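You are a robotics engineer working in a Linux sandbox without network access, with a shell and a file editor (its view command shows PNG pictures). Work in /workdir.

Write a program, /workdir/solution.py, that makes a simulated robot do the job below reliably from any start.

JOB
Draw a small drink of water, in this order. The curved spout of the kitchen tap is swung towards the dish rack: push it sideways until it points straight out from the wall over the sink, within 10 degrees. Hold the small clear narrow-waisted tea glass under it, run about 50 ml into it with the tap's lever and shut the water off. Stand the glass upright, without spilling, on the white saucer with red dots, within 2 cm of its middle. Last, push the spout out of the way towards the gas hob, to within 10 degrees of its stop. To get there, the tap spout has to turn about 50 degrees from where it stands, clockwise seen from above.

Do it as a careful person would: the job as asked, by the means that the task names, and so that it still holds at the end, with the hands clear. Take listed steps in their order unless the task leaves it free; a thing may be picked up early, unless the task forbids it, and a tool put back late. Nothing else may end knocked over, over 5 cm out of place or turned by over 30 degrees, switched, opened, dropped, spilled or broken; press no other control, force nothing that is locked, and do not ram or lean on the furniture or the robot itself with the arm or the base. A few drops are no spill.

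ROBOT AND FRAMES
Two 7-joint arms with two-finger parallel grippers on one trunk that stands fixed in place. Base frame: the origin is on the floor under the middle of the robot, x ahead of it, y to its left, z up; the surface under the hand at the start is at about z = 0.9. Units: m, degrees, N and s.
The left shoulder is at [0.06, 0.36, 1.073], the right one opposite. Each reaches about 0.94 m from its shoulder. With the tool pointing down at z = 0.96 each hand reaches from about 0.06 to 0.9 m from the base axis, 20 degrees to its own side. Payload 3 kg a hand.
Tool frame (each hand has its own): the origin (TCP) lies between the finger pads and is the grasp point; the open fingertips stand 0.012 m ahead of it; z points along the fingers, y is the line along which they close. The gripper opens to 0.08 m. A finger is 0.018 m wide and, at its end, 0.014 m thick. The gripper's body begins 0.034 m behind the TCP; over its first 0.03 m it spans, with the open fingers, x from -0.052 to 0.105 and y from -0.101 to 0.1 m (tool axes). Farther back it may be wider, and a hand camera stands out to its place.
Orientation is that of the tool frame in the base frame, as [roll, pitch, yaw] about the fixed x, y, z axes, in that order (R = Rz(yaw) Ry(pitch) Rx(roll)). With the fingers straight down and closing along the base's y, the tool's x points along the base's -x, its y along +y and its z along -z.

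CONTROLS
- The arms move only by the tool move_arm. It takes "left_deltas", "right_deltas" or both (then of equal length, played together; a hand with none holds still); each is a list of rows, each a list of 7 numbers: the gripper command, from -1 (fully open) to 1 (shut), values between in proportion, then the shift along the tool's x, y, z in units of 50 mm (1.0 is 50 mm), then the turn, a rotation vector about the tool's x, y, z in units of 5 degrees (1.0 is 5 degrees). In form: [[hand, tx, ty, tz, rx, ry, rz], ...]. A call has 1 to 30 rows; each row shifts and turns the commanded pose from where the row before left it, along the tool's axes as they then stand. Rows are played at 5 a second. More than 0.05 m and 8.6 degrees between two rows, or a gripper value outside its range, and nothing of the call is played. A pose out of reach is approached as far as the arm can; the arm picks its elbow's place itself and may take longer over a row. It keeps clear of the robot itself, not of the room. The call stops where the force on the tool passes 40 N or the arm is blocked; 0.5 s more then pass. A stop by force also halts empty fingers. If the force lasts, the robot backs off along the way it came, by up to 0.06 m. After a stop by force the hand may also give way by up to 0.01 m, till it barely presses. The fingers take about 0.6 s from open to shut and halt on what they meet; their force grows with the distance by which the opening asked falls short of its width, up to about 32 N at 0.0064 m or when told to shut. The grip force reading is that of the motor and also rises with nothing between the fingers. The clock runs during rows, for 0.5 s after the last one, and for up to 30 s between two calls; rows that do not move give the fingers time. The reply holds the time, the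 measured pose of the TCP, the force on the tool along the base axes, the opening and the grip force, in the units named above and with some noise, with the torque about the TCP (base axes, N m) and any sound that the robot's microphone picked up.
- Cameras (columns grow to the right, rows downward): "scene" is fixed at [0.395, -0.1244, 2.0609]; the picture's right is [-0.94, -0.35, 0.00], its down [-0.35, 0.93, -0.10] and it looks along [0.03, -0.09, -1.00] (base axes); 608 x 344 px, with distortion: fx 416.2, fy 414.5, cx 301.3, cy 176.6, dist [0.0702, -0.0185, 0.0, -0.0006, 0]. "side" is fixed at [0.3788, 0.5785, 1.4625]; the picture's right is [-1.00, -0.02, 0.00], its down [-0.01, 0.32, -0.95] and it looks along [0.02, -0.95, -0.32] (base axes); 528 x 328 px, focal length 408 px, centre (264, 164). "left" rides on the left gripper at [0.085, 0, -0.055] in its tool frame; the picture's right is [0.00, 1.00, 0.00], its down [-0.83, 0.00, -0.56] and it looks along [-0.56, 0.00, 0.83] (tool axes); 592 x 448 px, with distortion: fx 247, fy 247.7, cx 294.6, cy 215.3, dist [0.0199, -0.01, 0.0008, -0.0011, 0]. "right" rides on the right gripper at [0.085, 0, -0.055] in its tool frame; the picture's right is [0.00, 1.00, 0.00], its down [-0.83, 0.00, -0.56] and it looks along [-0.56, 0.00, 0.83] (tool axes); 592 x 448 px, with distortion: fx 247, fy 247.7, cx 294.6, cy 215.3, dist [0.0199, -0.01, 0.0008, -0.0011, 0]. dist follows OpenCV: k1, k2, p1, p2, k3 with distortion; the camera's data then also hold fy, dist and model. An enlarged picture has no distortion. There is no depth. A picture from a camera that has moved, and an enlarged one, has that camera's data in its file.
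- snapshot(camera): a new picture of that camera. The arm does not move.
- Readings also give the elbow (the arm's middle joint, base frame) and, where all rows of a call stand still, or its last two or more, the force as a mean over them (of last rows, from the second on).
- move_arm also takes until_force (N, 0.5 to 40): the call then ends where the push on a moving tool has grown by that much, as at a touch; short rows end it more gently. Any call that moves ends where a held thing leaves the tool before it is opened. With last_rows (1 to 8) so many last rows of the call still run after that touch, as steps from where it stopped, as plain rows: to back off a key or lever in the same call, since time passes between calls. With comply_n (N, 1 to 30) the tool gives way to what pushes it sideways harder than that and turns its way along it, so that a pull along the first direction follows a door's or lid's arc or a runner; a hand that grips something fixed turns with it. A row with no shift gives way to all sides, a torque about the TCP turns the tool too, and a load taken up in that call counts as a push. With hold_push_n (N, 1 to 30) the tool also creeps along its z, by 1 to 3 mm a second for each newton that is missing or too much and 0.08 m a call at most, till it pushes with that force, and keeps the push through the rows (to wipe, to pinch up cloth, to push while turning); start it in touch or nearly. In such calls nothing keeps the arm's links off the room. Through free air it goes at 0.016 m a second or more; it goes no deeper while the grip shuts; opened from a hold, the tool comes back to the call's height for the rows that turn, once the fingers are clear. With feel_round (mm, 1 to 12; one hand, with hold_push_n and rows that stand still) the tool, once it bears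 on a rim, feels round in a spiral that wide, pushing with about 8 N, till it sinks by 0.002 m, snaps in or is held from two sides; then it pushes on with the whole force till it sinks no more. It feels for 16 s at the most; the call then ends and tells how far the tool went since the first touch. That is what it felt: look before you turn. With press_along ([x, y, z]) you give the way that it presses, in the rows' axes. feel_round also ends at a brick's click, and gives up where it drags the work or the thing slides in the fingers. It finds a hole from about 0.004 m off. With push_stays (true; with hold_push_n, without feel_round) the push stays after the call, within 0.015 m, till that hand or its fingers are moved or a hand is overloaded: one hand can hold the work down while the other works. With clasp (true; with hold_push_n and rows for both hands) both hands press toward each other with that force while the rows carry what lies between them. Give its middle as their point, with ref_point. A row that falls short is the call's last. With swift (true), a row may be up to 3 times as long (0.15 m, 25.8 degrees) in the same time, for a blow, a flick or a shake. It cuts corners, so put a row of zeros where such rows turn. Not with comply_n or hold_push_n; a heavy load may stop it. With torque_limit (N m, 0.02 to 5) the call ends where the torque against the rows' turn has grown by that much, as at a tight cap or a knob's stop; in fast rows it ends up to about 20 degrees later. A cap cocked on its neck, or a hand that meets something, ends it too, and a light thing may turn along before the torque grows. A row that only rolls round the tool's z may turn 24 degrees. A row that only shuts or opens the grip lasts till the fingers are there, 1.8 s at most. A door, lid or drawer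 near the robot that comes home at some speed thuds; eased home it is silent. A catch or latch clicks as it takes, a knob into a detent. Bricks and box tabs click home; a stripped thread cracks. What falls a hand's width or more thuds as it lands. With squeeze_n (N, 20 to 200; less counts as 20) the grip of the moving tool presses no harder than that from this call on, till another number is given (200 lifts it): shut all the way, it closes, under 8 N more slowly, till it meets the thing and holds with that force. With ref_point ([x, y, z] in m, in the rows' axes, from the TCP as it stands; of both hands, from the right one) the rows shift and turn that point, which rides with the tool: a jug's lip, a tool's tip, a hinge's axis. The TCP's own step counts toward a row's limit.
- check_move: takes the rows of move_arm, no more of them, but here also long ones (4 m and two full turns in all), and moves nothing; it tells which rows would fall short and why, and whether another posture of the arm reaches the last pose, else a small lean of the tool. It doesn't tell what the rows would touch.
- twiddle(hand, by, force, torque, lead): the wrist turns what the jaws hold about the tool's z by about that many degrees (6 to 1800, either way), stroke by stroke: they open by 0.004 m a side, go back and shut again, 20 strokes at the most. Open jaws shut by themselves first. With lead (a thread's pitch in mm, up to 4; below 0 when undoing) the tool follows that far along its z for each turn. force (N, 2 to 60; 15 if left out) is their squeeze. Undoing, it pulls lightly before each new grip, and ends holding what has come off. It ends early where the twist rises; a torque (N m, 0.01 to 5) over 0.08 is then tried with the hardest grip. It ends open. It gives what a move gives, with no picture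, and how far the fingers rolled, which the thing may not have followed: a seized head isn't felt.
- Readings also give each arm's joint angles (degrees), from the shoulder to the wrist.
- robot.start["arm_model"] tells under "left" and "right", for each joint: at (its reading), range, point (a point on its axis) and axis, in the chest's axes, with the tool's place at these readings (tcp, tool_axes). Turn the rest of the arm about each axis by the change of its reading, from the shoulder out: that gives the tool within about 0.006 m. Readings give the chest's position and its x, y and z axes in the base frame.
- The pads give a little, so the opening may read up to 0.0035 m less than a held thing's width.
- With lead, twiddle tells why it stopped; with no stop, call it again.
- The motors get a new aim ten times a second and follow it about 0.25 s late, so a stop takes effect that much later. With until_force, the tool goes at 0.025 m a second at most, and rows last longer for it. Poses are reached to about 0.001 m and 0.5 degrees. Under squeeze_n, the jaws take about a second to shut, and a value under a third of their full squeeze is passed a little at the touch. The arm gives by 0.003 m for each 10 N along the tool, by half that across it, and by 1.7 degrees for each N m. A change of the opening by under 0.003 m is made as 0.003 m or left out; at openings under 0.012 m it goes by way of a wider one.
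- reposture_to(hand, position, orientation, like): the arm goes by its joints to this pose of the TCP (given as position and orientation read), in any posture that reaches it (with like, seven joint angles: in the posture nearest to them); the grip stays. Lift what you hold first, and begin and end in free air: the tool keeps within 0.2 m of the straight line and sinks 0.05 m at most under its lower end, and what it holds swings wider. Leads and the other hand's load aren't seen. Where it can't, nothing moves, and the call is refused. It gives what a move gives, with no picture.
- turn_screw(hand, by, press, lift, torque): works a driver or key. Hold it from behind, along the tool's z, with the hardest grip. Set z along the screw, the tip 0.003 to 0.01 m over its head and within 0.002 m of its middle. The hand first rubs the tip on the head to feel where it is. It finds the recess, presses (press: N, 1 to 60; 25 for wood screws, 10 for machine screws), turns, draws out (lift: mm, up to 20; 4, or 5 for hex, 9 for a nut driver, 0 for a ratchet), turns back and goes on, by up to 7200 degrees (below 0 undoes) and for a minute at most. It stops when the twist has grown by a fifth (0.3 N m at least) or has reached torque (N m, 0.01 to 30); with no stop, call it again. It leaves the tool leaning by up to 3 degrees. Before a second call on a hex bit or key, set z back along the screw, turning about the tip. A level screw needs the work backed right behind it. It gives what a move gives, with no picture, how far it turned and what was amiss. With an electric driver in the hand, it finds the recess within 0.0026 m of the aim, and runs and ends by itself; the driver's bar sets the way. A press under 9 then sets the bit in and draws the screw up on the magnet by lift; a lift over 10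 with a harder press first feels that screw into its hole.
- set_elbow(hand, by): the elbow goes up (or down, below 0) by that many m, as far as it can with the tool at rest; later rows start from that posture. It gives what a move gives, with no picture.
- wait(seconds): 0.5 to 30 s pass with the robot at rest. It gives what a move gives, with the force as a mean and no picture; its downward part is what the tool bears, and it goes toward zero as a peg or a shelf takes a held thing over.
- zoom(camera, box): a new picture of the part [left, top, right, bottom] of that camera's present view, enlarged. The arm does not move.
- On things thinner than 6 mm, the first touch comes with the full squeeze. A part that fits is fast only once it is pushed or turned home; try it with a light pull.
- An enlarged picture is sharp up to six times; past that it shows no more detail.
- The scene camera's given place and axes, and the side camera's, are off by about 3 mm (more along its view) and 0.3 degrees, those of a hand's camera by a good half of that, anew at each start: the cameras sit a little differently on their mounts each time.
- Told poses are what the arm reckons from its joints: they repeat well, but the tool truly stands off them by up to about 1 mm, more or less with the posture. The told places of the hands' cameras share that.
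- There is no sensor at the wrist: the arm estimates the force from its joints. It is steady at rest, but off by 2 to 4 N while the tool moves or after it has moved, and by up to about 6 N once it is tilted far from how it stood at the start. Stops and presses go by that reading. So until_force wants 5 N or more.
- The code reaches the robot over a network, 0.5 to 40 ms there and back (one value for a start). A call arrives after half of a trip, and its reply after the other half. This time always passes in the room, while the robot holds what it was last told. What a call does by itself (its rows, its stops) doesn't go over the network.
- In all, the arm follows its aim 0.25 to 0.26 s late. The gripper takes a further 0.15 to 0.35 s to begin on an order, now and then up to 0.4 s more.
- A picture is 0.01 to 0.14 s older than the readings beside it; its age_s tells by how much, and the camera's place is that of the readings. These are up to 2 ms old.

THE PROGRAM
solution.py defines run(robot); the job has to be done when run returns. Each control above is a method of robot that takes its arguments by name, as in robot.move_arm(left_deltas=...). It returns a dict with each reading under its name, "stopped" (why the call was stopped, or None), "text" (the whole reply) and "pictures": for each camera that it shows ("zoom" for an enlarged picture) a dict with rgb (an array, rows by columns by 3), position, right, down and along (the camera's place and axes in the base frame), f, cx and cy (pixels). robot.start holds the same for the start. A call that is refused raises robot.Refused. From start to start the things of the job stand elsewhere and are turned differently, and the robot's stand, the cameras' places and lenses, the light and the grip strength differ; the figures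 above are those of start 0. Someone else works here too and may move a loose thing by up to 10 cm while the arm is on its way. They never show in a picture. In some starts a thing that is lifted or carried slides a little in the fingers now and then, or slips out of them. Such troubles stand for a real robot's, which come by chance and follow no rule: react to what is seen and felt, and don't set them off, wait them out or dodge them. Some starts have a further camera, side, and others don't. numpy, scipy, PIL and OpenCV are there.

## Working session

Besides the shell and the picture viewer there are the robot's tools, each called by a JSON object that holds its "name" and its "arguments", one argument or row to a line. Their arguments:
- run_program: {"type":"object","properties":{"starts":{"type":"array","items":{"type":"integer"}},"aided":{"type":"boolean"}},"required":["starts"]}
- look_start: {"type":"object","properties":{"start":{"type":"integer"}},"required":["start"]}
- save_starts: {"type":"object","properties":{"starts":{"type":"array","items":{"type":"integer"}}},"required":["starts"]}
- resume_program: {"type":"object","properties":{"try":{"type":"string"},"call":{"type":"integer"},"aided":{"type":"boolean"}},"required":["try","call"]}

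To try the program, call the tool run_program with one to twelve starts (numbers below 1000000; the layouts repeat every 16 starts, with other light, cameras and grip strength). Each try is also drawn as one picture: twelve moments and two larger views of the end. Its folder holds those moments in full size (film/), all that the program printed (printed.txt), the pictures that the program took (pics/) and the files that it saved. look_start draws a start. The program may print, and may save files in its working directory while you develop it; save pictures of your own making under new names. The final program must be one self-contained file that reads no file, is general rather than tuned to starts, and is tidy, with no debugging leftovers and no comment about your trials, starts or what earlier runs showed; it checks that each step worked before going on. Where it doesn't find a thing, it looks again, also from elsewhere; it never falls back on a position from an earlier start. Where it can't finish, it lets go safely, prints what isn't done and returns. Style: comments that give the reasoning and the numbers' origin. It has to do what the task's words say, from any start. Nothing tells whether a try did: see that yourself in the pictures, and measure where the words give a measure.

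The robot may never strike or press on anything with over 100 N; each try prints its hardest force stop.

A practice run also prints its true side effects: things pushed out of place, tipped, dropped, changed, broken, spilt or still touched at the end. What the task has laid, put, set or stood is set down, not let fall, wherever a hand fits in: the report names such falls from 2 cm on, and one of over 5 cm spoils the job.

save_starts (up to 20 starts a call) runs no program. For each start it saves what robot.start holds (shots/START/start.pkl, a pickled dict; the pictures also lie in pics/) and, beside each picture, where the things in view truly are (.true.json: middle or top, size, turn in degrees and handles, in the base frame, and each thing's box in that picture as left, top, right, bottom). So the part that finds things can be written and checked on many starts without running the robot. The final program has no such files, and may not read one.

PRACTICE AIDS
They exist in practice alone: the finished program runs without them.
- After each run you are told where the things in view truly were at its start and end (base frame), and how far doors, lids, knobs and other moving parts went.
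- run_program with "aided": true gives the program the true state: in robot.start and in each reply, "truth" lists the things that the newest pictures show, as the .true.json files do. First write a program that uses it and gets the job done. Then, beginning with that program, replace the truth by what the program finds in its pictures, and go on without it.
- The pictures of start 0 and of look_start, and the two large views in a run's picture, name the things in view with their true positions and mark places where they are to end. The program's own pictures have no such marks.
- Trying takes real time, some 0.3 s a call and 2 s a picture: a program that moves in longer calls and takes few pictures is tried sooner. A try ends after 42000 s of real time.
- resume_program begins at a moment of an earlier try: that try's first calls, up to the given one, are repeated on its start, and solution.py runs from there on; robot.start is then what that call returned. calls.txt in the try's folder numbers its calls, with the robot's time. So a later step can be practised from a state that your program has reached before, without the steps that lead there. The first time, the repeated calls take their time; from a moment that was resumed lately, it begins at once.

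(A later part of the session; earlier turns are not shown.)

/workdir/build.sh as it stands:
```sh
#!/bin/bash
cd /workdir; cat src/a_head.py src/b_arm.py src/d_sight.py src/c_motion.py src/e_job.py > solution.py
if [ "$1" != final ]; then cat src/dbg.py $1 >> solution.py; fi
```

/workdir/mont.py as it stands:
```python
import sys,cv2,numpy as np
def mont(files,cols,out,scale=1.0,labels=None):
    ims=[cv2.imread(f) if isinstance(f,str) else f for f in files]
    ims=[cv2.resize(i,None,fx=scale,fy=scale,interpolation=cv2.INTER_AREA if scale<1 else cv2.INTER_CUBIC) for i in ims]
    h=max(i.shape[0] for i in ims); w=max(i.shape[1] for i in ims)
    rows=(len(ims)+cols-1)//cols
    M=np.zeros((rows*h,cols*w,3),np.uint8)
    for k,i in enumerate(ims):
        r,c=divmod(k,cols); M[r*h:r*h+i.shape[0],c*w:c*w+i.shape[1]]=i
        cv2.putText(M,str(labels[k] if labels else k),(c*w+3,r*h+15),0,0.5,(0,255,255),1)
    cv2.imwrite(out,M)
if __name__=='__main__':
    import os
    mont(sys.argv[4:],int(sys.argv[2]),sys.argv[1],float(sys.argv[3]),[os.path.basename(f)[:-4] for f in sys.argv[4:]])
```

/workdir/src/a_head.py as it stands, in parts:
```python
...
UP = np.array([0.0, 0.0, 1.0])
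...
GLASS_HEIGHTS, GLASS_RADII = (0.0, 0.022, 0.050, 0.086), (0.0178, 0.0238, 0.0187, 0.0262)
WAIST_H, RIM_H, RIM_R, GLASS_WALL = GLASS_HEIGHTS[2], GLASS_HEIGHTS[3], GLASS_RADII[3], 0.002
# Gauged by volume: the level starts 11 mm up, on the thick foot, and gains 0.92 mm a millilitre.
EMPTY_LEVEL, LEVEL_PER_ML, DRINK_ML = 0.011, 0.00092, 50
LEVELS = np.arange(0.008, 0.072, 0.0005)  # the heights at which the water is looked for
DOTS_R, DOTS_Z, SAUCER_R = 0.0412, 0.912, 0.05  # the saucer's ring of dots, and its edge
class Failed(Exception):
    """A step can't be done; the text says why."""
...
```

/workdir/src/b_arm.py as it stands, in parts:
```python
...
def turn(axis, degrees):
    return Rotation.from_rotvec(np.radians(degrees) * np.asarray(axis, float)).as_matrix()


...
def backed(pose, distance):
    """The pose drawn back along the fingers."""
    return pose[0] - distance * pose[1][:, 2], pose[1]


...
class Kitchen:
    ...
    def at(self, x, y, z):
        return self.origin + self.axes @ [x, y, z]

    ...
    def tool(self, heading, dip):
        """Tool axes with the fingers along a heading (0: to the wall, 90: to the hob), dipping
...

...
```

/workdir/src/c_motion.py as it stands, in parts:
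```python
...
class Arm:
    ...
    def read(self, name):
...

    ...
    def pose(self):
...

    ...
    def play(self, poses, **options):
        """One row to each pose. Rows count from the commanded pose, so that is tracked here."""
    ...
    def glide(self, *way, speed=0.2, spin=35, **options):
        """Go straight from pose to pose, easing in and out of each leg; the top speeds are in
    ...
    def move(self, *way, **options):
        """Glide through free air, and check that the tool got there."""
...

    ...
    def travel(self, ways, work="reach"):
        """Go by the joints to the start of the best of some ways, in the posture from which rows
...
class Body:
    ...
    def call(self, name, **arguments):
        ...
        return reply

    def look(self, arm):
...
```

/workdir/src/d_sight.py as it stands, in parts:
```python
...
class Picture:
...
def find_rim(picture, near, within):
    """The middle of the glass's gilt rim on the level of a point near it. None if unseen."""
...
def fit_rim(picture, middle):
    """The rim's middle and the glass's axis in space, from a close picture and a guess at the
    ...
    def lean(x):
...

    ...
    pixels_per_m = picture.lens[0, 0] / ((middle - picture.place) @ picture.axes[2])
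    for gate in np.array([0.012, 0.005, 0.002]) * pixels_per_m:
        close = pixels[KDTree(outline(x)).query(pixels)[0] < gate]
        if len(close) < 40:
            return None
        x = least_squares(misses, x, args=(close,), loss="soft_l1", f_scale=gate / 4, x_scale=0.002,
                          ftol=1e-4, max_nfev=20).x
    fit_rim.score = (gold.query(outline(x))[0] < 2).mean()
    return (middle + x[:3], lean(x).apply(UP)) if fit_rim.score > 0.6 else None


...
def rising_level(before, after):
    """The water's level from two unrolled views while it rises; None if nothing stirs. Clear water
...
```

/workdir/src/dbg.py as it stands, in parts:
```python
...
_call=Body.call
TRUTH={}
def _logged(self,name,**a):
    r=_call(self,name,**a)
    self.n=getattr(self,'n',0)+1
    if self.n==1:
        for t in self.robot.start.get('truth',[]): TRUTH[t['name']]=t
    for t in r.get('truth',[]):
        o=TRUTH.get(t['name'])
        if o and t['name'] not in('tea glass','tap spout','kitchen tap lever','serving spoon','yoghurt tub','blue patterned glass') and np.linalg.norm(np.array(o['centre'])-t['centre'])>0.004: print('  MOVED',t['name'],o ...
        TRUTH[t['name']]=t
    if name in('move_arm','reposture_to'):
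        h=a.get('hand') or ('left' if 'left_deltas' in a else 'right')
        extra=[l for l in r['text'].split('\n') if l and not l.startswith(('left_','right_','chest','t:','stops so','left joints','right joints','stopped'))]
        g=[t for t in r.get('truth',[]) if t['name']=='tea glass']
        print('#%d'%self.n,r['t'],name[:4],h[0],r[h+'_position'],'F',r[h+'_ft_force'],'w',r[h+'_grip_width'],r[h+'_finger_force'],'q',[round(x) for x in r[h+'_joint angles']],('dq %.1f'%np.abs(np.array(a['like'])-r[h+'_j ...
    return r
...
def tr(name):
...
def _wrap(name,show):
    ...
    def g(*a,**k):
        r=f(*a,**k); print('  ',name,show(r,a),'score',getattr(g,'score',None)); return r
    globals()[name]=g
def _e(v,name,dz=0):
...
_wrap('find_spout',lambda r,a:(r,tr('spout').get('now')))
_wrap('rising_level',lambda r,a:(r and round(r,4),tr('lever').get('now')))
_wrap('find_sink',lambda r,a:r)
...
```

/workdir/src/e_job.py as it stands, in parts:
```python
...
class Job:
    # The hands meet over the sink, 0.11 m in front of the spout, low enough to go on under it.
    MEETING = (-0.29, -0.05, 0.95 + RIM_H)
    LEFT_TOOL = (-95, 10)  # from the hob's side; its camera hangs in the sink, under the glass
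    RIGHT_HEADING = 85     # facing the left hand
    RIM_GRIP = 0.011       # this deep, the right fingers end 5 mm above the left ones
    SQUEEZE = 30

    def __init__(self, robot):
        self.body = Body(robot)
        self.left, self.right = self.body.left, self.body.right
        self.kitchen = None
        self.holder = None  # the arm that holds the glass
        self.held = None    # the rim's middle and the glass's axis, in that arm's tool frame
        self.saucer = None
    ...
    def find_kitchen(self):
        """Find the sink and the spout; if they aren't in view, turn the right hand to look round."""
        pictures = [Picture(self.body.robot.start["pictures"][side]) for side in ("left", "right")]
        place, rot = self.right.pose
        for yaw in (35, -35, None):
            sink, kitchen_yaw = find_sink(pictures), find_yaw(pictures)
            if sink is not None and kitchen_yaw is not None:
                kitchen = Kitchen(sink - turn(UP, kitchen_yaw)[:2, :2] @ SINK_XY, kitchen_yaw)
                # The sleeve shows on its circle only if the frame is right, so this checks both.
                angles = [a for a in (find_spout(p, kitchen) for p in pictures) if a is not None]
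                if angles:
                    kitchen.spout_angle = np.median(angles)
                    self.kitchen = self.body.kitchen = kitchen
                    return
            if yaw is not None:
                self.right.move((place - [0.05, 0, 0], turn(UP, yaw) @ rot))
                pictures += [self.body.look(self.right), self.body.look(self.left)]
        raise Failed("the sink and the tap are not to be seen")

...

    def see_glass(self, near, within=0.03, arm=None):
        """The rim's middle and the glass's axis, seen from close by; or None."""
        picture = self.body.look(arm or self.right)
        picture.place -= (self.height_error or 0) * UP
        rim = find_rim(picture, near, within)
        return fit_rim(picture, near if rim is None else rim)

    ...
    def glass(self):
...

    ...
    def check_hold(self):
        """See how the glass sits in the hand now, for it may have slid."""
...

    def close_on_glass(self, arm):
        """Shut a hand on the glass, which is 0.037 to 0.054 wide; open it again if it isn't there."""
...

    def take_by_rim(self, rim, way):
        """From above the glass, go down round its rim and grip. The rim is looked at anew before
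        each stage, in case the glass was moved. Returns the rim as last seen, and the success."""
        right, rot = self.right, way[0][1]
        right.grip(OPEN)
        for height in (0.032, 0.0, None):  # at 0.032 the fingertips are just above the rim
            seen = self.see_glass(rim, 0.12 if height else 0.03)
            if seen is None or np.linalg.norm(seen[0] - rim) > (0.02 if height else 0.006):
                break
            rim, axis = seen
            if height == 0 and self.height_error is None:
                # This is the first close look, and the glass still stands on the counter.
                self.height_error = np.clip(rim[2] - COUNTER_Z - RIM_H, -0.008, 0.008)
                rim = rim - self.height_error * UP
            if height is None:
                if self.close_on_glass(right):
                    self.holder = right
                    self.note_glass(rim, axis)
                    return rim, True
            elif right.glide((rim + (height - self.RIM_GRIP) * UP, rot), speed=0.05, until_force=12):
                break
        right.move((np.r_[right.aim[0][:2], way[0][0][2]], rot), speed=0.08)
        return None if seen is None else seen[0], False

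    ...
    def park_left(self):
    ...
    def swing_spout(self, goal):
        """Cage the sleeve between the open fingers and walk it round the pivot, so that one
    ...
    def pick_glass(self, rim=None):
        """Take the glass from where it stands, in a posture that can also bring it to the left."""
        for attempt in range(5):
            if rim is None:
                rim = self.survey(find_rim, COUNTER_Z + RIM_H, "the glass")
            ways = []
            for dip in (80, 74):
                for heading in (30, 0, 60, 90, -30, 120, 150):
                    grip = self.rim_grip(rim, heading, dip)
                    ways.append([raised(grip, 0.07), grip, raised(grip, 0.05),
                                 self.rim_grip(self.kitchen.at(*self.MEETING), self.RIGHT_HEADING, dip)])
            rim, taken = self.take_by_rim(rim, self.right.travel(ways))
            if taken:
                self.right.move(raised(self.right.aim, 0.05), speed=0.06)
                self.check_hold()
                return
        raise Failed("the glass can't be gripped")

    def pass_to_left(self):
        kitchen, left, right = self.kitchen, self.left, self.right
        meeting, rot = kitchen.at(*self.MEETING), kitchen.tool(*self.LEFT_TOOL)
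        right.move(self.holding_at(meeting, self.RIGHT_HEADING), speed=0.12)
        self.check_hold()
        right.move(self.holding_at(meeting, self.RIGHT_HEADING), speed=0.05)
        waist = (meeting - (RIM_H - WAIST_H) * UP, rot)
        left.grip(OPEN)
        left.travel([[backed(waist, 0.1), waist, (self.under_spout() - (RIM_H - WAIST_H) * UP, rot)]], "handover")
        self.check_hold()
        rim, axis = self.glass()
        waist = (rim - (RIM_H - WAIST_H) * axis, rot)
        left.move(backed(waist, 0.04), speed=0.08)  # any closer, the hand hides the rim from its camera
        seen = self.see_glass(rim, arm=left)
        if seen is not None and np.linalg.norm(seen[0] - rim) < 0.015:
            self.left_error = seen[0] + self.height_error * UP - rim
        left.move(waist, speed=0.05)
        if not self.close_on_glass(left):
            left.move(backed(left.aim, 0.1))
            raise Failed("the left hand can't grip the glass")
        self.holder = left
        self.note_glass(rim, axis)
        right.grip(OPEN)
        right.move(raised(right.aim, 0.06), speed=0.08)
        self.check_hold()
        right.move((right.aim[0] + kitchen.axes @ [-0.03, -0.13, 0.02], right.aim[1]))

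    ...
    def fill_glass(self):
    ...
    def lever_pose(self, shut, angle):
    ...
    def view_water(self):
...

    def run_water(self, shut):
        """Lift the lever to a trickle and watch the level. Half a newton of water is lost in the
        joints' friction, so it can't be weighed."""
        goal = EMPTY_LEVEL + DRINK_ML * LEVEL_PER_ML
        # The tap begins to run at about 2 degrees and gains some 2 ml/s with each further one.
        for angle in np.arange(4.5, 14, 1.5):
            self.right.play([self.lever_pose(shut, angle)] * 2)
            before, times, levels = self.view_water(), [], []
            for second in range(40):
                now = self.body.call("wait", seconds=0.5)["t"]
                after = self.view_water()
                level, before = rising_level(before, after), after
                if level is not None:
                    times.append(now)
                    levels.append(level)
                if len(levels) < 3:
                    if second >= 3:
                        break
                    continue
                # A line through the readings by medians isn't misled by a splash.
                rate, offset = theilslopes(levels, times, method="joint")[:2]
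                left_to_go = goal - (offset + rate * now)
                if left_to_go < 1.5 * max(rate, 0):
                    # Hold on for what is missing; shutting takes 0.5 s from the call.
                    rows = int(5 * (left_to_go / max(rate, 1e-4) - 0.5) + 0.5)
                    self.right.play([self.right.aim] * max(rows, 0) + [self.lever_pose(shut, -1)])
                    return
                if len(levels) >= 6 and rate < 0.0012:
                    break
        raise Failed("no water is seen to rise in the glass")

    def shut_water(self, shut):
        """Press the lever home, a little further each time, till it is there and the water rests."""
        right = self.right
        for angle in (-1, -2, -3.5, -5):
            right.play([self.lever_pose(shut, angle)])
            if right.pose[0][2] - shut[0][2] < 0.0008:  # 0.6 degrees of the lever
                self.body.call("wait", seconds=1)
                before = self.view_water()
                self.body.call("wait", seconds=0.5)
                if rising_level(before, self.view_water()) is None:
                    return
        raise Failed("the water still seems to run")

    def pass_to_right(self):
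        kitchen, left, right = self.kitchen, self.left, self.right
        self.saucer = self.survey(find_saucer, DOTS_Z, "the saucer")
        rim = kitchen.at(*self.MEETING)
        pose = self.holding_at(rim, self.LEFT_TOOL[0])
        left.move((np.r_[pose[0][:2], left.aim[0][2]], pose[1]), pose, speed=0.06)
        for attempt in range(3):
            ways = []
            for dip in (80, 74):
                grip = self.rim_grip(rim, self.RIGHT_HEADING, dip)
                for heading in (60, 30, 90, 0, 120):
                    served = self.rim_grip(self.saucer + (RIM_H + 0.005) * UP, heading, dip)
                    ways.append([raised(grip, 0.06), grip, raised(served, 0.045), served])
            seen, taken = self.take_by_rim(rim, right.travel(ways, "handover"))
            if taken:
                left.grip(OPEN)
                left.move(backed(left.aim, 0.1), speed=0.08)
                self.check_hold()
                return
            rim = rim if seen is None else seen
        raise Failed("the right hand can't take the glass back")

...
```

View /workdir/runs/017_start1/film.png

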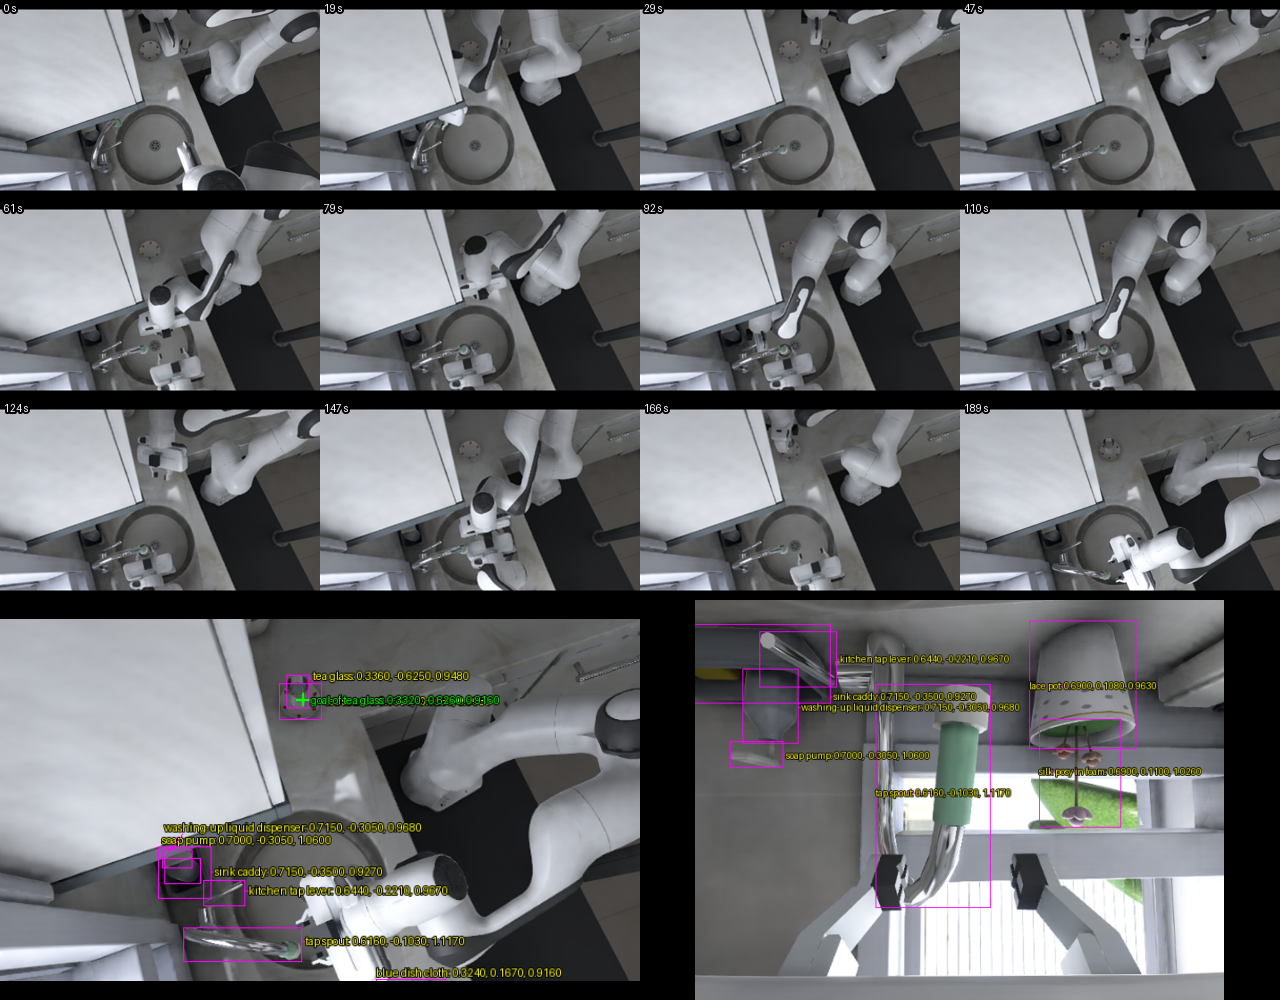

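```bash
cd /workdir && for s in 0 1 2; do echo S$s; sed -n '/== pass_to_left/,/== pass_to_right/p' runs/017_start$s/printed.txt | grep -v "^#.* repo r" | sed 's/array//g; s/np.float64//g; s/ q \[[^]]*\]//; s/score None//' | cut -c1-150 | grep -E "fit_rim|rising|move l|w 0.01" ; done
```

```text
S0
   fit_rim ((([ 0.4081, -0.1501,  1.036 ]), 'err', ([-1.9,  3.9,  0.5])), 'tilt 0.3', 0) score 0.945
#35 55.1 move l [0.3817, 0.171, 1.14] F [-1.0, -0.1, -1.8] w 0.0799 0.0  ([0.409, -0.152, 0.992], 0)  
#37 57.8 move l [0.4195, -0.0503, 1.0173] F [-0.6, 1.7, -1.0] w 0.0799 0.1  ([0.409, -0.152, 0.992], 0)  
   fit_rim ((([ 0.4078, -0.1484,  1.0346]), 'err', ([-1.2,  3.6,  0.1])), 'tilt 0.3', 0) score 0.9483333333333334
#39 59.7 move l [0.4119, -0.1086, 1.0054] F [-1.3, 1.8, -0.7] w 0.0799 0.0  ([0.409, -0.152, 0.992], 0)  
   fit_rim ((([ 0.4039, -0.1765,  1.0954]), 'err', ([ -5.1, -24.5,  60.9])), 'tilt 43.4', 0) score 0.65
#41 61.9 move l [0.4088, -0.1474, 0.9981] F [0.6, 1.4, -2.3] w 0.0799 0.1  ([0.41, -0.152, 0.992], 0)  
#42 63.7 move l [0.4099, -0.1476, 0.998] F [1.4, -1.2, -0.8] w 0.0381 32.0  ([0.409, -0.152, 0.992], 0)  
   fit_rim ((([ 0.4058, -0.1477,  1.0335]), 'err', ([-2.2,  4.3, -1. ])), 'tilt 0.6', 0) score 0.975
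#47 73.0 move l [0.5211, -0.0966, 0.9861] F [-0.8, 1.2, -1.9] w 0.0381 31.3  ([0.52, -0.101, 0.98], 1)  
#54 84.1 move r [0.614, -0.1728, 0.9717] F [-4.2, -3.7, 0.4] w 0.0139 31.4  ([0.519, -0.101, 0.98], 1)  
#55 85.0 move r [0.6152, -0.1729, 0.9769] F [-2.7, -3.3, -1.4] w 0.0139 32.2  ([0.519, -0.101, 0.98], 1)  
   rising_level ((0.0175), 4.6) 
   rising_level ((0.0225), 4.6) 
   rising_level ((0.027), 4.6) 
   rising_level ((0.0305), 4.6) 
   rising_level ((0.0355), 4.6) 
   rising_level ((0.042), 4.7) 
   rising_level ((0.047), 4.7) 
   rising_level ((0.055), 4.7) 
#73 95.2 move r [0.6142, -0.1728, 0.9712] F [-2.2, -0.1, 4.8] w 0.0139 32.1  ([0.519, -0.101, 0.98], 1)  
#74 95.9 move r [0.6142, -0.1727, 0.9712] F [-4.1, -1.5, 5.7] w 0.0139 31.8  ([0.519, -0.101, 0.98], 1)  
   rising_level (None, 0.0) 
S1
   fit_rim ((([ 0.4119, -0.2005,  1.0357]), 'err', ([-1.1,  1.5,  0.2])), 'tilt 0.3', 1) score 0.8883333333333333
#37 57.0 move l [0.3811, 0.12, 1.1402] F [-0.5, -0.9, -1.5] w 0.0799 0.0  ([0.414, -0.202, 0.993], 1)  
#40 60.6 move l [0.419, -0.102, 1.0172] F [0.5, -1.1, -1.9] w 0.0799 0.1  ([0.413, -0.202, 0.992], 1)  
   fit_rim ((([ 0.4129, -0.2012,  1.035 ]), 'err', ([-0.1,  0.8,  0.5])), 'tilt 0.3', 1) score 0.8366666666666667
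#42 62.6 move l [0.4167, -0.1618, 1.0061] F [-0.4, -1.6, -2.8] w 0.0799 0.0  ([0.413, -0.203, 0.992], 1)  
   fit_rim None score 0.57
#44 64.7 move l [0.4128, -0.2016, 0.9987] F [-0.1, -2.3, -2.2] w 0.0799 0.1  ([0.413, -0.203, 0.992], 1)  
#45 67.9 move l [0.4126, -0.2016, 0.9987] F [-1.3, -2.2, -1.3] w 0.0384 25.7  ([0.413, -0.202, 0.992], 1)  
   fit_rim ((([ 0.4131, -0.2011,  1.0343]), 'err', ([-0.9,  1.9, -0.2])), 'tilt 0.8', 1) score 0.7816666666666666
#50 77.2 move l [0.5171, -0.1521, 0.985] F [-0.9, -0.7, -2.4] w 0.0384 25.6  ([0.518, -0.153, 0.979], 1)  
#59 94.2 move r [0.6156, -0.2231, 0.9719] F [2.4, 2.2, -0.4] w 0.0139 25.7  ([0.518, -0.152, 0.979], 1)  
#60 95.1 move r [0.6166, -0.2234, 0.9768] F [3.5, 1.7, -5.5] w 0.0139 26.1  ([0.518, -0.152, 0.979], 1)  
   rising_level ((0.015), 4.0) 
   rising_level ((0.0185), 4.0) 
   rising_level ((0.021), 4.0) 
   rising_level ((0.023), 4.0) 
   rising_level ((0.026), 4.0) 
   rising_level ((0.029), 4.0) 
   rising_level ((0.032), 4.0) 
   rising_level ((0.0345), 4.0) 
   rising_level ((0.0385), 4.0) 
   rising_level ((0.0445), 4.0) 
   rising_level ((0.0485), 4.0) 
   rising_level ((0.0555), 4.0) 
   rising_level ((0.0595), 4.0) 
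#88 109.4 move r [0.6155, -0.2232, 0.972] F [3.6, 3.8, 3.1] w 0.0139 26.5  ([0.518, -0.152, 0.979], 1)  
#89 110.1 move r [0.6155, -0.2232, 0.972] F [3.4, 2.7, 3.4] w 0.0139 25.9  ([0.518, -0.152, 0.979], 1)  
   rising_level (None, -0.0) 
S2
   fit_rim ((([ 0.4112, -0.1493,  1.0355]), 'err', ([0.2, 1.7, 1. ])), 'tilt 0.1', 0) score 0.8316666666666667
#38 57.7 move l [0.3801, 0.1717, 1.1406] F [1.3, -1.7, 1.6] w 0.08 0.0  ([0.411, -0.151, 0.992], 0)  
#40 60.4 move l [0.4183, -0.0497, 1.0168] F [1.9, -2.6, 3.4] w 0.08 0.0  ([0.411, -0.151, 0.992], 0)  
   fit_rim ((([ 0.411 , -0.1492,  1.0356]), 'err', ([-0. ,  1.8,  1.1])), 'tilt 0.1', 0) score 0.8683333333333333
#42 62.2 move l [0.414, -0.1086, 1.006] F [2.5, -0.8, 4.2] w 0.08 0.1  ([0.411, -0.151, 0.992], 0)  
   fit_rim None score 0.45666666666666667
#44 64.3 move l [0.4107, -0.1491, 0.999] F [2.1, -1.3, 3.1] w 0.08 0.1  ([0.411, -0.151, 0.992], 0)  
#45 67.1 move l [0.4115, -0.1486, 0.999] F [5.8, -2.8, 2.9] w 0.038 24.0  ([0.41, -0.15, 0.992], 0)  
   fit_rim ((([ 0.4093, -0.1483,  1.0353]), 'err', ([ 0.3,  1.7, -0.2])), 'tilt 0.3', 0) score 0.77
#50 76.1 move l [0.5175, -0.0984, 0.9858] F [2.2, -2.8, 3.9] w 0.038 24.5  ([0.516, -0.101, 0.979], 0)  
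#58 90.4 move r [0.6147, -0.1732, 0.9721] F [4.1, -2.9, -0.6] w 0.0138 25.5  ([0.517, -0.1, 0.979], 0)  
#59 91.3 move r [0.6155, -0.1733, 0.9771] F [0.0, -2.6, -2.8] w 0.0138 24.6  ([0.517, -0.1, 0.979], 0)  
   rising_level ((0.014), 4.0) 
   rising_level ((0.017), 4.0) 
   rising_level ((0.02), 4.0) 
   rising_level ((0.0225), 4.0) 
   rising_level ((0.0245), 4.0) 
   rising_level ((0.028), 4.0) 
   rising_level ((0.032), 4.0) 
   rising_level ((0.036), 4.1) 
   rising_level ((0.0405), 4.1) 
   rising_level ((0.0445), 4.1) 
   rising_level ((0.0525), 4.1) 
   rising_level ((0.057), 4.1) 
#85 105.5 move r [0.6148, -0.1734, 0.972] F [4.2, -1.2, 3.9] w 0.0138 25.4  ([0.517, -0.1, 0.979], 0)  
#86 106.3 move r [0.6148, -0.1734, 0.972] F [3.8, -1.7, 4.0] w 0.0138 25.6  ([0.517, -0.1, 0.979], 0)  
   rising_level (None, -0.0) 
```

```bash
cd /workdir && python3 mont.py v/m.png 3 0.9 $(for s in 0 1 2; do ls runs/017_start$s/pics/*left.png | sed -n '2p'; done) $(for s in 0 1 2; do ls runs/017_start$s/pics/*left.png | sed -n '$p'; done)
```

```text
(no output)
```

View /workdir/v/m.png

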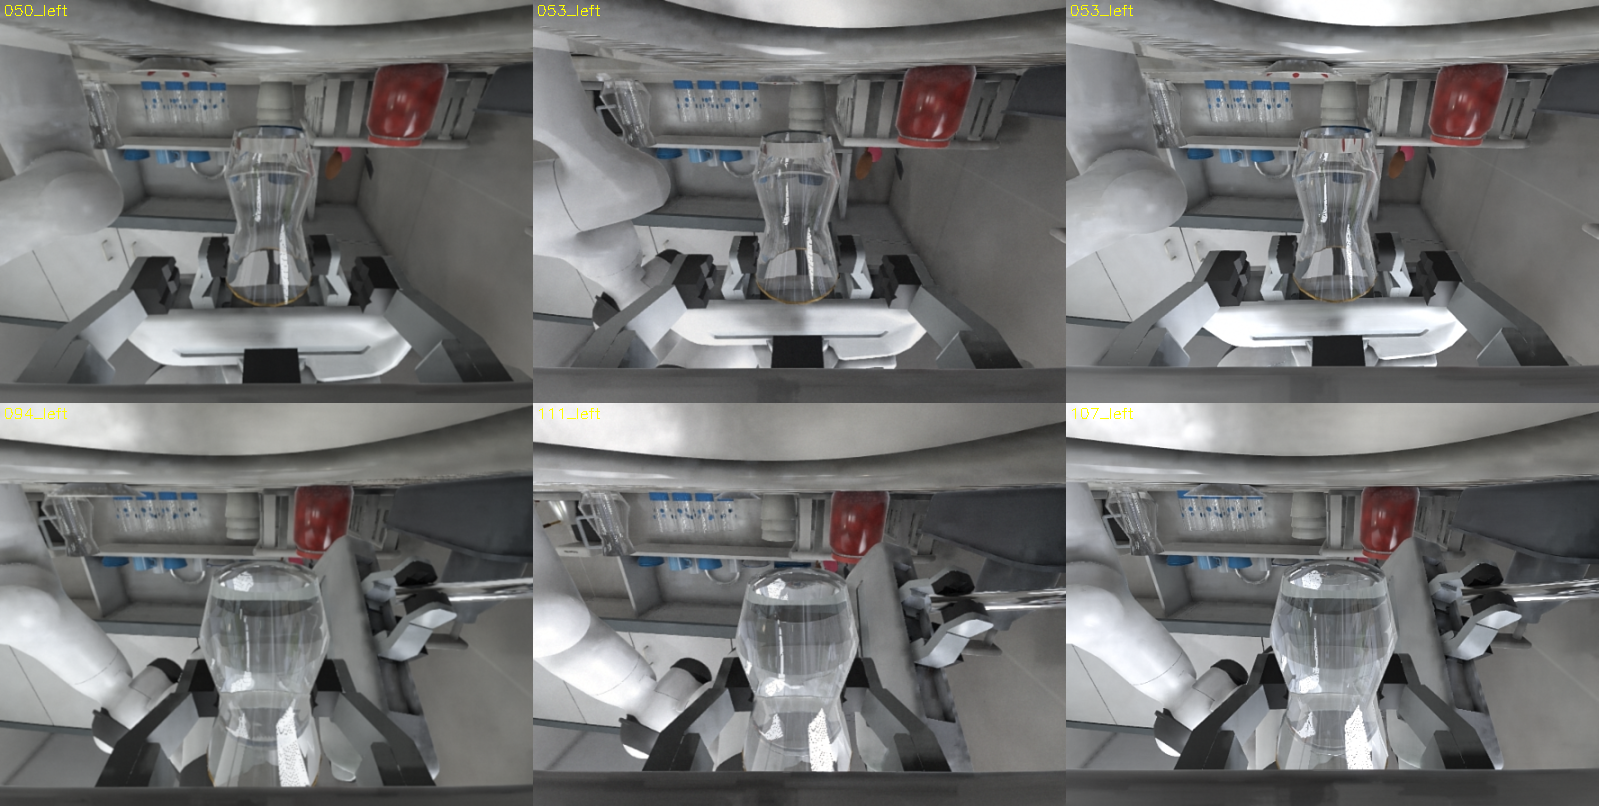

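```bash
cd /workdir && python3 - <<'EOF'
p='src/e_job.py'; s=open(p).read()
s=s.replace('''    def see_glass(self, near, within=0.03, arm=None):''','''    def see_glass(self, near, within=0.03):''').replace("self.body.look(arm or self.right)","self.body.look(self.right)")
s=s.replace('''        seen = self.see_glass(rim, arm=left)
        if seen is not None and np.linalg.norm(seen[0] - rim) < 0.015:
            self.left_error = seen[0] + self.height_error * UP - rim
''','''        seen = find_rim(self.body.look(left), rim, 0.012)
        if seen is not None:
            self.left_error = seen - rim
''')
old=s[s.index("    def run_water("):s.index("    def shut_water(")]
s=s.replace(old,'''    def run_water(self, shut):
        """Lift the lever to a trickle and watch the level. Half a newton of water is lost in the
        joints' friction, so it can't be weighed."""
        # The tap begins to run at about 2 degrees and gains some 2 ml/s with each further one.
        for angle in np.arange(4.5, 14, 1.5):
            self.right.play([self.lever_pose(shut, angle)] * 2)
            before, times, amounts = self.view_water(), [], []
            for second in range(40):
                now = self.body.call("wait", seconds=0.5)["t"]
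                after = self.view_water()
                level, before = rising_level(before, after), after
                if level is not None:
                    times.append(now)
                    amounts.append(millilitres(level))
                if len(amounts) < 3:
                    if second >= 3:
                        break
                    continue
                # A line through the readings by medians isn't misled by a splash.
                flow, offset = theilslopes(amounts, times, method="joint")[:2]
                missing = DRINK_ML - (offset + flow * now)
                if missing < 2 * max(flow, 0):
                    # Hold on for what is missing; shutting takes 0.5 s from the call.
                    rows = int(5 * (missing / max(flow, 0.1) - 0.5) + 0.5)
                    self.right.play([self.right.aim] * max(rows, 0) + [self.lever_pose(shut, -1)])
                    return
                if len(amounts) >= 6 and flow < 1.2:
                    break
        raise Failed("no water is seen to rise in the glass")

''')
open(p,'w').write(s)
p='src/d_sight.py'; s=open(p).read()
s=s.replace('''    return (middle + x[:3], lean(x).apply(UP)) if fit_rim.score > 0.6 else None''','''    likely = np.linalg.norm(x[:3]) < 0.03 and lean(x).magnitude() < np.radians(30)
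    return (middle + x[:3], lean(x).apply(UP)) if likely and fit_rim.score > 0.6 else None''')
s+='''

def millilitres(level):
    """What the glass holds up to a level."""
    heights = np.linspace(EMPTY_LEVEL, level, 50)
    radii = np.interp(heights, GLASS_HEIGHTS, GLASS_RADII) - GLASS_WALL
    return 1e6 * np.pi * np.mean(radii ** 2) * (level - EMPTY_LEVEL)
'''
open(p,'w').write(s)
p='src/a_head.py'; s=open(p).read()
s=s.replace('''# Gauged by volume: the level starts 11 mm up, on the thick foot, and gains 0.92 mm a millilitre.
EMPTY_LEVEL, LEVEL_PER_ML, DRINK_ML = 0.011, 0.00092, 50
''','''EMPTY_LEVEL, DRINK_ML = 0.011, 50  # the water starts on top of the thick foot
''')
open(p,'w').write(s)
p='src/dbg.py'; s=open(p).read()
s=s.replace("_wrap('rising_level',lambda r,a:(r and round(r,4),tr('lever').get('now')))","_wrap('rising_level',lambda r,a:(NOW[0],r and float(round(r,4)),r and float(round(millilitres(r),1)),tr('lever').get('now')))\n_wrap('find_rim',lambda r,a:_e(r,'tea glass',0.0425) if a[2]<0.02 or a[2]>0.2 else '')")
s=s.replace("TRUTH={}","TRUTH={}; NOW=[0]").replace("    self.n=getattr(self,'n',0)+1","    self.n=getattr(self,'n',0)+1; NOW[0]=r.get('t',NOW[0])")
s=s.replace("r=f(*a,**k); print('  ',name,show(r,a),'score',getattr(g,'score',None)); return r","r=f(*a,**k); t=show(r,a)\n        if not isinstance(t,str): print('  ',name,str(t).replace('array','').replace('np.float64',''),'%.2f'%getattr(g,'score',0))\n        return r")
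open(p,'w').write(s)
EOF
cat > x_pour.py <<'EOF'

def run(robot):
    job = Job(robot)
    job.find_kitchen(); job.park_left(); job.swing_spout(0); job.pick_glass(); job.pass_to_left(); job.fill_glass()
    k,left,right=job.kitchen,job.left,job.right
    right.travel([[(k.at(-0.45,-0.4,1.19),k.tool(0,90))]])
    rot=left.aim[1]
    left.move((k.at(-0.29,-0.02,left.aim[0][2]),rot),(k.at(-0.29,-0.02,1.08),rot),(k.at(-0.40,0.12,1.08),rot),speed=0.08)
    left.glide((left.aim[0],rot@turn([0,0,1],80)),(left.aim[0],rot@turn([0,0,1],160)),spin=20)
    job.body.call('wait',seconds=4); job.body.look(left)
EOF
./build.sh x_pour.py
```

```text
(no output)
```

{"name": "run_program", "arguments": {
  "starts": [0,3],
  "aided": true
}}

```text
start 0: the program crashed; ended at 61 s after 41 calls; force stops 0; side effects: tea glass is still touched; picture: runs/018_start0/film.png
truly, at the start (base frame, m): tap spout middle [0.638, -0.173, 1.117], turned to 50.0 degrees (shut -35.0, open 50.0); tea glass middle [0.407, -0.568, 0.943], turned 173.0 degrees; tea saucer middle [0.288, -0.326, 0.908], turned -161.0 degrees; glass wall cupboard door middle [0.478, -0.321, 1.754], turned to 0.0 degrees (shut 0.0, open 92.0); serving spoon middle [0.53, -0.521, 1.005], turned 119.0 degrees; silk posy in foam middle [0.69, 0.16, 1.026], turned -90.0 degrees; lace pot middle [0.69, 0.158, 0.963], turned -90.0 degrees
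truly, at the end (base frame, m): tap spout middle [0.604, -0.101, 1.117], turned to 0.5 degrees (shut -35.0, open 50.0); tea glass middle [0.412, -0.163, 0.991], turned -104.0 degrees; tea saucer middle [0.288, -0.326, 0.908], turned -161.0 degrees; kitchen tap lever middle [0.644, -0.17, 0.967], turned to -0.0 degrees (shut 0.0, open 48.0); jar of pepper paste middle [0.58, -0.4, 0.95], turned -94.0 degrees; soap pump middle [0.7, -0.255, 1.06], slid to -0.0 (shut 0.0, open 0.014); washing-up liquid dispenser middle [0.715, -0.255, 0.968], turned -90.0 degrees; sink caddy middle [0.715, -0.3, 0.927], turned -90.0 degrees; serving spoon middle [0.53, -0.521, 1.005], turned 119.0 degrees; dish sponge middle [0.715, -0.345, 0.921]; blue dish cloth middle [0.324, 0.217, 0.916], its own corners [[0.237, 0.247, 0.901], [0.285, 0.147, 0.902], [0.404, 0.129, 0.901], [0.364, 0.329, 0.924]], 51% lying open; serving spoon middle [0.574, -0.524, 1.009], turned 34.0 degrees; cutlery cup middle [0.55, -0.535, 0.967], turned -90.0 degrees; silk posy in foam middle [0.69, 0.16, 1.026], turned -90.0 degrees; lace pot middle [0.69, 0.158, 0.963], turned -90.0 degrees; serving spoon middle [0.552, -0.556, 1.003], turned -82.0 degrees
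truly, parts that move: tap spout turns from -35 (shut) to 50 (open) degrees: 50 at the start, 0.5 to 50 on the way, 0.5 at the end; glass wall cupboard door turns from 0 (shut) to 92 (open) degrees: 0 at the start, 0 to 0 on the way, 0 at the end; back left hob knob turns from 0 (shut) to 160 (open) degrees: 0 at the start, 0 to 0 on the way, 0 at the end; front left hob knob turns from 0 (shut) to 160 (open) degrees: 0 at the start, 0 to 0 on the way, 0 at the end; front right hob knob turns from 0 (shut) to 160 (open) degrees: 0 at the start, 0 to 0 on the way, 0 at the end; back right hob knob turns from 0 (shut) to 160 (open) degrees: 0 at the start, 0 to 0 on the way, 0 at the end; kitchen tap lever turns from 0 (shut) to 48 (open) degrees: -0 at the start, -0 to -0 on the way, -0 at the end; soap pump slides from 0 (shut) to 14 (open) mm: -0 at the start, -0 to -0 on the way, -0 at the end
3 31.8 q [-106, -63, 72, 151, 72, 73, -80]  ([0.407, -0.566, 0.944], 2)  
#30 46.2 move r [0.4099, -0.5649, 1.0253] F [-2.3, 0.8, -2.1] w 0.0493 32.3 q [-105, -65, 64, 148, 65, 79, -78]  ([0.406, -0.566, 0.994], 2)  
   fit_rim ((([ 0.4094, -0.562 ,  1.0371]), 'err', ([3.4, 4. , 0.6])), 'tilt 2.4', 2) 0.87
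== pass_to_left
#32 52.5 move r [0.4116, -0.1484, 1.0252] F [-1.3, -1.2, -1.5] w 0.0493 32.0 q [-54, -71, 66, 143, 68, 93, -105]  ([0.411, -0.153, 0.994], 0)  
   fit_rim ((([ 0.4094, -0.1492,  1.0375]), 'err', ([-1.6,  3.8,  1. ])), 'tilt 0.2', 0) 0.94
#34 53.4 move r [0.4114, -0.1478, 1.0248] F [-1.7, -1.5, -1.2] w 0.0493 32.1 q [-54, -71, 66, 143, 68, 93, -105]  ([0.411, -0.152, 0.994], 0)  
#35 54.4 move l [0.3815, 0.1713, 1.1399] F [-1.1, 0.7, -0.9] w 0.0799 0.0 q [-4, -37, 7, 154, 65, 81, -116]  ([0.411, -0.152, 0.994], 0)  
#36 56.3 repo l [0.4191, -0.0508, 1.0179] F [-1.1, 1.7, -2.4] w 0.0799 0.0 q [13, 3, 21, 141, 107, 64, -145] dq 0.2 ([0.411, -0.152, 0.994], 0)  
#37 57.1 move l [0.4192, -0.0505, 1.0167] F [-0.1, 0.4, -1.7] w 0.0799 0.0 q [13, 3, 21, 141, 107, 65, -145]  ([0.411, -0.152, 0.994], 0)  
   fit_rim ((([ 0.4094, -0.1488,  1.0373]), 'err', ([-1.6,  3.2,  0.8])), 'tilt 0.2', 0) 0.95
#39 59.0 move l [0.413, -0.1091, 1.0075] F [-1.2, 0.2, -0.8] w 0.0799 0.1 q [17, 9, 24, 135, 112, 59, -147]  ([0.411, -0.152, 0.994], 0)  
   find_rim (([ 0.4112, -0.151 ,  1.0373]), 'err', ([0.2, 1. , 0.8])) 0.31
#41 61.0 move l [0.4131, -0.1368, 1.0018] F [-6.1, 28.7, 4.1] w 0.0789 0.0 q [19, 12, 25, 132, 117, 55, -150]  ([0.412, -0.163, 0.991], 1)  
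Traceback (most recent call last):
  File "solution.py", line 1142, in run
    job.find_kitchen(); job.park_left(); job.swing_spout(0); job.pick_glass(); job.pass_to_left(); job.fill_glass()
                                                                               ~~~~~~~~~~~~~~~~^^
  File "solution.py", line 1136, in g
    print('==',n); return f(self,*a,**k)
                          ~^^^^^^^^^^^^^
  File "solution.py", line 899, in pass_to_left
    left.move(waist, speed=0.05)
    ~~~~~~~~~^^^^^^^^^^^^^^^^^^^
  File "solution.py", line 545, in move
    raise Failed(f"the {self.side} arm fell short ({stopped or 'out of reach'})")
<run_path>.Failed: the left arm fell short (out of reach)

start 3: the program ran to its end; ended at 141 s after 92 calls; force stops 0; side effects: tea glass tipped; spilled 40 ml or g; spilled 3 ml, which were soaked up; tea glass is still touched; something was spilt; picture: runs/018_start3/film.png
truly, at the start (base frame, m): tap spout middle [0.738, -0.224, 1.117], turned to 50.0 degrees (shut -35.0, open 50.0); tea glass middle [0.402, -0.417, 0.943], turned 165.0 degrees; tea saucer middle [0.462, -0.586, 0.908], turned 158.0 degrees; serving spoon middle [0.63, -0.571, 1.005], turned 119.0 degrees; glass wall cupboard door middle [0.578, -0.371, 1.754], turned to 0.0 degrees (shut 0.0, open 92.0); serving spoon middle [0.673, -0.574, 1.009], turned 34.0 degrees; serving spoon middle [0.651, -0.606, 1.003], turned -82.0 degrees; blue dish cloth middle [0.424, 0.167, 0.916], its own corners [[0.337, 0.197, 0.901], [0.385, 0.097, 0.902], [0.504, 0.079, 0.901], [0.464, 0.279, 0.924]], 51% lying open
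truly, at the end (base frame, m): tap spout middle [0.704, -0.153, 1.117], turned to 2.0 degrees (shut -35.0, open 50.0); tea glass middle [0.402, -0.033, 1.082], turned 19.0 degrees; tea saucer middle [0.462, -0.586, 0.908], turned 158.0 degrees; blue dish cloth middle [0.424, 0.167, 0.916], its own corners [[0.337, 0.197, 0.901], [0.385, 0.097, 0.902], [0.504, 0.079, 0.901], [0.464, 0.279, 0.924]], 51% lying open; serving spoon middle [0.63, -0.571, 1.005], turned 119.0 degrees; serving spoon middle [0.651, -0.606, 1.003], turned -82.0 degrees; serving spoon middle [0.673, -0.574, 1.009], turned 34.0 degrees; cutlery cup middle [0.65, -0.585, 0.967], turned -90.0 degrees; kitchen tap lever middle [0.744, -0.221, 0.967], turned to -0.0 degrees (shut 0.0, open 48.0); blue patterned glass middle [0.23, -0.87, 0.963], turned -133.0 degrees; yoghurt tub middle [0.48, -0.902, 1.006], turned -90.0 degrees; jar of pepper paste middle [0.68, -0.45, 0.95], turned -94.0 degrees; silk posy in foam middle [0.79, 0.11, 1.026], turned -90.0 degrees; lace pot middle [0.79, 0.108, 0.963], turned -90.0 degrees; yoghurt tub middle [0.48, -0.902, 0.972], turned -90.0 degrees; blue patterned glass middle [0.15, -0.87, 0.963], turned -40.0 degrees
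truly, parts that move: tap spout turns from -35 (shut) to 50 (open) degrees: 50 at the start, 1.7 to 50 on the way, 2 at the end; glass wall cupboard door turns from 0 (shut) to 92 (open) degrees: 0 at the start, 0 to 0 on the way, 0 at the end; front left hob knob turns from 0 (shut) to 160 (open) degrees: 0 at the start, 0 to 0 on the way, 0 at the end; hob spark button slides from 0 (shut) to 3 (open) mm: -0 at the start, -0 to -0 on the way, -0 at the end; back left hob knob turns from 0 (shut) to 160 (open) degrees: 0 at the start, 0 to 0 on the way, 0 at the end; front right hob knob turns from 0 (shut) to 160 (open) degrees: 0 at the start, 0 to 0 on the way, 0 at the end; back right hob knob turns from 0 (shut) to 160 (open) degrees: 0 at the start, 0 to 0 on the way, 0 at the end; soap pump slides from 0 (shut) to 14 (open) mm: -0 at the start, -0 to -0 on the way, -0 at the end
] w 0.0139 26.8 q [127, -42, -116, 118, -26, 20, 25]  ([0.615, -0.152, 0.979], 1)  
== shut_water
#72 95.5 move r [0.7141, -0.2227, 0.9711] F [0.1, -1.5, 2.9] w 0.0139 27.2 q [127, -42, -116, 118, -26, 20, 25]  ([0.615, -0.152, 0.979], 1)  
   rising_level (98.0, None, None, -0.0) 0.00
#77 99.2 move r [0.7142, -0.222, 0.9709] F [0.3, -1.6, 0.6] w 0.0399 0.1 q [128, -42, -116, 118, -26, 19, 25]  ([0.615, -0.152, 0.979], 1)  
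#78 100.9 move r [0.6923, -0.2502, 1.019] F [-0.3, -1.4, -0.4] w 0.0399 0.1 q [115, -39, -104, 122, -23, 24, 22]  ([0.615, -0.152, 0.979], 1)  
#79 101.7 repo r [0.6945, -0.25, 1.0207] F [-0.2, -1.0, -0.4] w 0.0399 0.0 q [115, -39, -104, 121, -22, 26, 22] dq 0.5 ([0.615, -0.152, 0.979], 1)  
#80 103.0 repo r [0.6481, -0.2998, 1.0648] F [-0.8, -0.8, -0.1] w 0.0399 0.1 q [94, -46, -87, 129, -48, 32, 23] dq 2.6 ([0.615, -0.152, 0.979], 1)  
#81 104.4 repo r [0.6079, -0.3884, 1.1475] F [-2.1, -1.3, -0.6] w 0.0399 0.0 q [72, -53, -68, 136, -76, 39, 26] dq 3.6 ([0.615, -0.152, 0.979], 1)  
#82 106.1 repo r [0.5615, -0.3681, 1.1181] F [0.2, -1.0, -0.7] w 0.0399 0.1 q [72, -52, -63, 136, -55, 56, -12] dq 2.4 ([0.615, -0.152, 0.979], 1)  
#83 107.6 repo r [0.4794, -0.3301, 1.1049] F [0.8, -1.0, -0.9] w 0.0399 0.1 q [75, -57, -59, 136, -39, 78, -48] dq 1.6 ([0.615, -0.152, 0.979], 1)  
#84 109.0 repo r [0.4354, -0.4549, 1.1487] F [1.1, -0.1, -0.4] w 0.0399 0.1 q [52, -56, -50, 135, -36, 86, -23] dq 3.0 ([0.615, -0.152, 0.979], 1)  
#85 111.1 repo r [0.3521, -0.5496, 1.1901] F [1.7, -1.2, -1.4] w 0.0399 0.1 q [32, -59, -41, 134, -34, 96, 3] dq 3.2 ([0.615, -0.151, 0.979], 1)  
#86 112.6 move r [0.3499, -0.5505, 1.1899] F [1.7, -1.4, -1.3] w 0.0399 0.0 q [32, -59, -41, 134, -34, 96, 3]  ([0.615, -0.151, 0.979], 1)  
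#87 119.1 move l [0.454, -0.0993, 1.0788] F [-0.7, -1.2, 0.3] w 0.0383 27.5 q [30, 4, 7, 130, 106, 60, -136]  ([0.452, -0.1, 1.072], 1)  
#88 121.4 move l [0.3991, -0.0295, 1.0788] F [1.1, -2.1, -1.7] w 0.0383 28.3 q [28, -10, 5, 146, 105, 64, -138]  ([0.397, -0.03, 1.073], 1)  
#89 130.5 move l [0.399, -0.03, 1.0787] F [0.2, -1.0, -2.1] w 0.0383 27.5 q [124, -73, -78, 152, 37, -1, -189]  ([0.404, -0.032, 1.076], 78)  
#90 136.4 move l [0.3987, -0.0297, 1.0789] F [0.2, -2.3, -0.2] w 0.038 26.9 q [124, -79, -92, 152, -35, -2, -199]  ([0.402, -0.033, 1.082], 141) stopped in row 27 (left hand): the arm was blocked (forearm on something outside); the commanded pose is now the measured one ['the left forearm leant on something, up to 16 N']
```

```bash
cd /workdir && grep -E "rising|find_rim|w 0.01" runs/018_start3/printed.txt | cut -c1-110; python3 - <<'EOF'
p='src/e_job.py'; s=open(p).read()
s=s.replace("    RIM_GRIP = 0.011       # this deep, the right fingers end 5 mm above the left ones\n","""    RIM_GRIP = 0.008       # the right hand's TCP under the rim
    SPACING = 0.029        # between the two TCPs: half a finger, a fingertip and 5 mm to spare
""")
old=s[s.index("        self.check_hold()\n        rim, axis = self.glass()\n        waist"):s.index("        self.holder = left\n")]
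s=s.replace(old,'''        for attempt in range(3):
            self.check_hold()
            rim, axis = self.glass()
            depth = max(RIM_H - WAIST_H, rim[2] - right.pose[0][2] + self.SPACING) + 0.002 * attempt
            waist = (rim - depth * axis, rot)
            left.move(backed(waist, 0.04), speed=0.08)  # any closer, the hand hides the rim
            seen = find_rim(self.body.look(left), rim, 0.012)
            if seen is not None:
                self.left_error = seen - rim
            if not left.glide(waist, speed=0.03, until_force=10) and self.close_on_glass(left):
                break
            left.move(backed(left.aim, 0.05), speed=0.05)
        else:
            raise Failed("the left hand can't grip the glass")
''')
s=s.replace('''            elif right.glide((rim + (height - self.RIM_GRIP) * UP, rot), speed=0.05, until_force=12):
                break
''','''            else:
                place = rim - self.RIM_GRIP * UP
                if self.holder is self.left:
                    place[2] = max(place[2], self.left.pose[0][2] + self.SPACING)
                if right.glide((place + height * UP, rot), speed=0.05, until_force=12):
                    break
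''')
s=s.replace("for height in (0.032, 0.0, None):  # at 0.032 the","for height in (0.03, 0.0, None):  # at 0.03 the")
open(p,'w').write(s)
p='x_pour.py'; s=open(p).read()
s=s.replace("k.at(-0.40,0.12,1.08)","k.at(-0.45,0.14,1.10)").replace("turn([0,0,1],80)","turn([0,0,1],-70)").replace("turn([0,0,1],160)","turn([0,0,1],-140)")
open(p,'w').write(s)
EOF
./build.sh x_pour.py
```

```text
   find_rim (([ 0.4037, -0.416 ,  0.986 ]), 'err', ([1.7, 1. , 0.5])) 0.80
   find_rim (([ 0.5103, -0.2051,  1.0364]), 'err', ([ 1.3, -4.1,  0.9])) 0.30
#56 85.1 move r [0.7146, -0.2224, 0.9712] F [-1.6, -4.0, 0.9] w 0.0139 27.1 q [127, -42, -115, 117, -25, 21, 2
#57 86.1 move r [0.7154, -0.2226, 0.9767] F [-0.2, -4.4, -1.0] w 0.0139 26.9 q [128, -43, -114, 114, -23, 28, 
   rising_level (87.1, 0.0185, 9.3, 4.5) 0.00
   rising_level (88.2, 0.024, 17.2, 4.5) 0.00
   rising_level (89.2, 0.027, 21.4, 4.5) 0.00
   rising_level (90.3, 0.032, 27.9, 4.5) 0.00
   rising_level (91.4, 0.036, 32.7, 4.5) 0.00
   rising_level (92.4, 0.0425, 39.8, 4.5) 0.00
#71 94.7 move r [0.7141, -0.2227, 0.9711] F [-0.3, -2.0, 2.2] w 0.0139 26.8 q [127, -42, -116, 118, -26, 20, 2
#72 95.5 move r [0.7141, -0.2227, 0.9711] F [0.1, -1.5, 2.9] w 0.0139 27.2 q [127, -42, -116, 118, -26, 20, 25
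   rising_level (98.0, None, None, -0.0) 0.00
```

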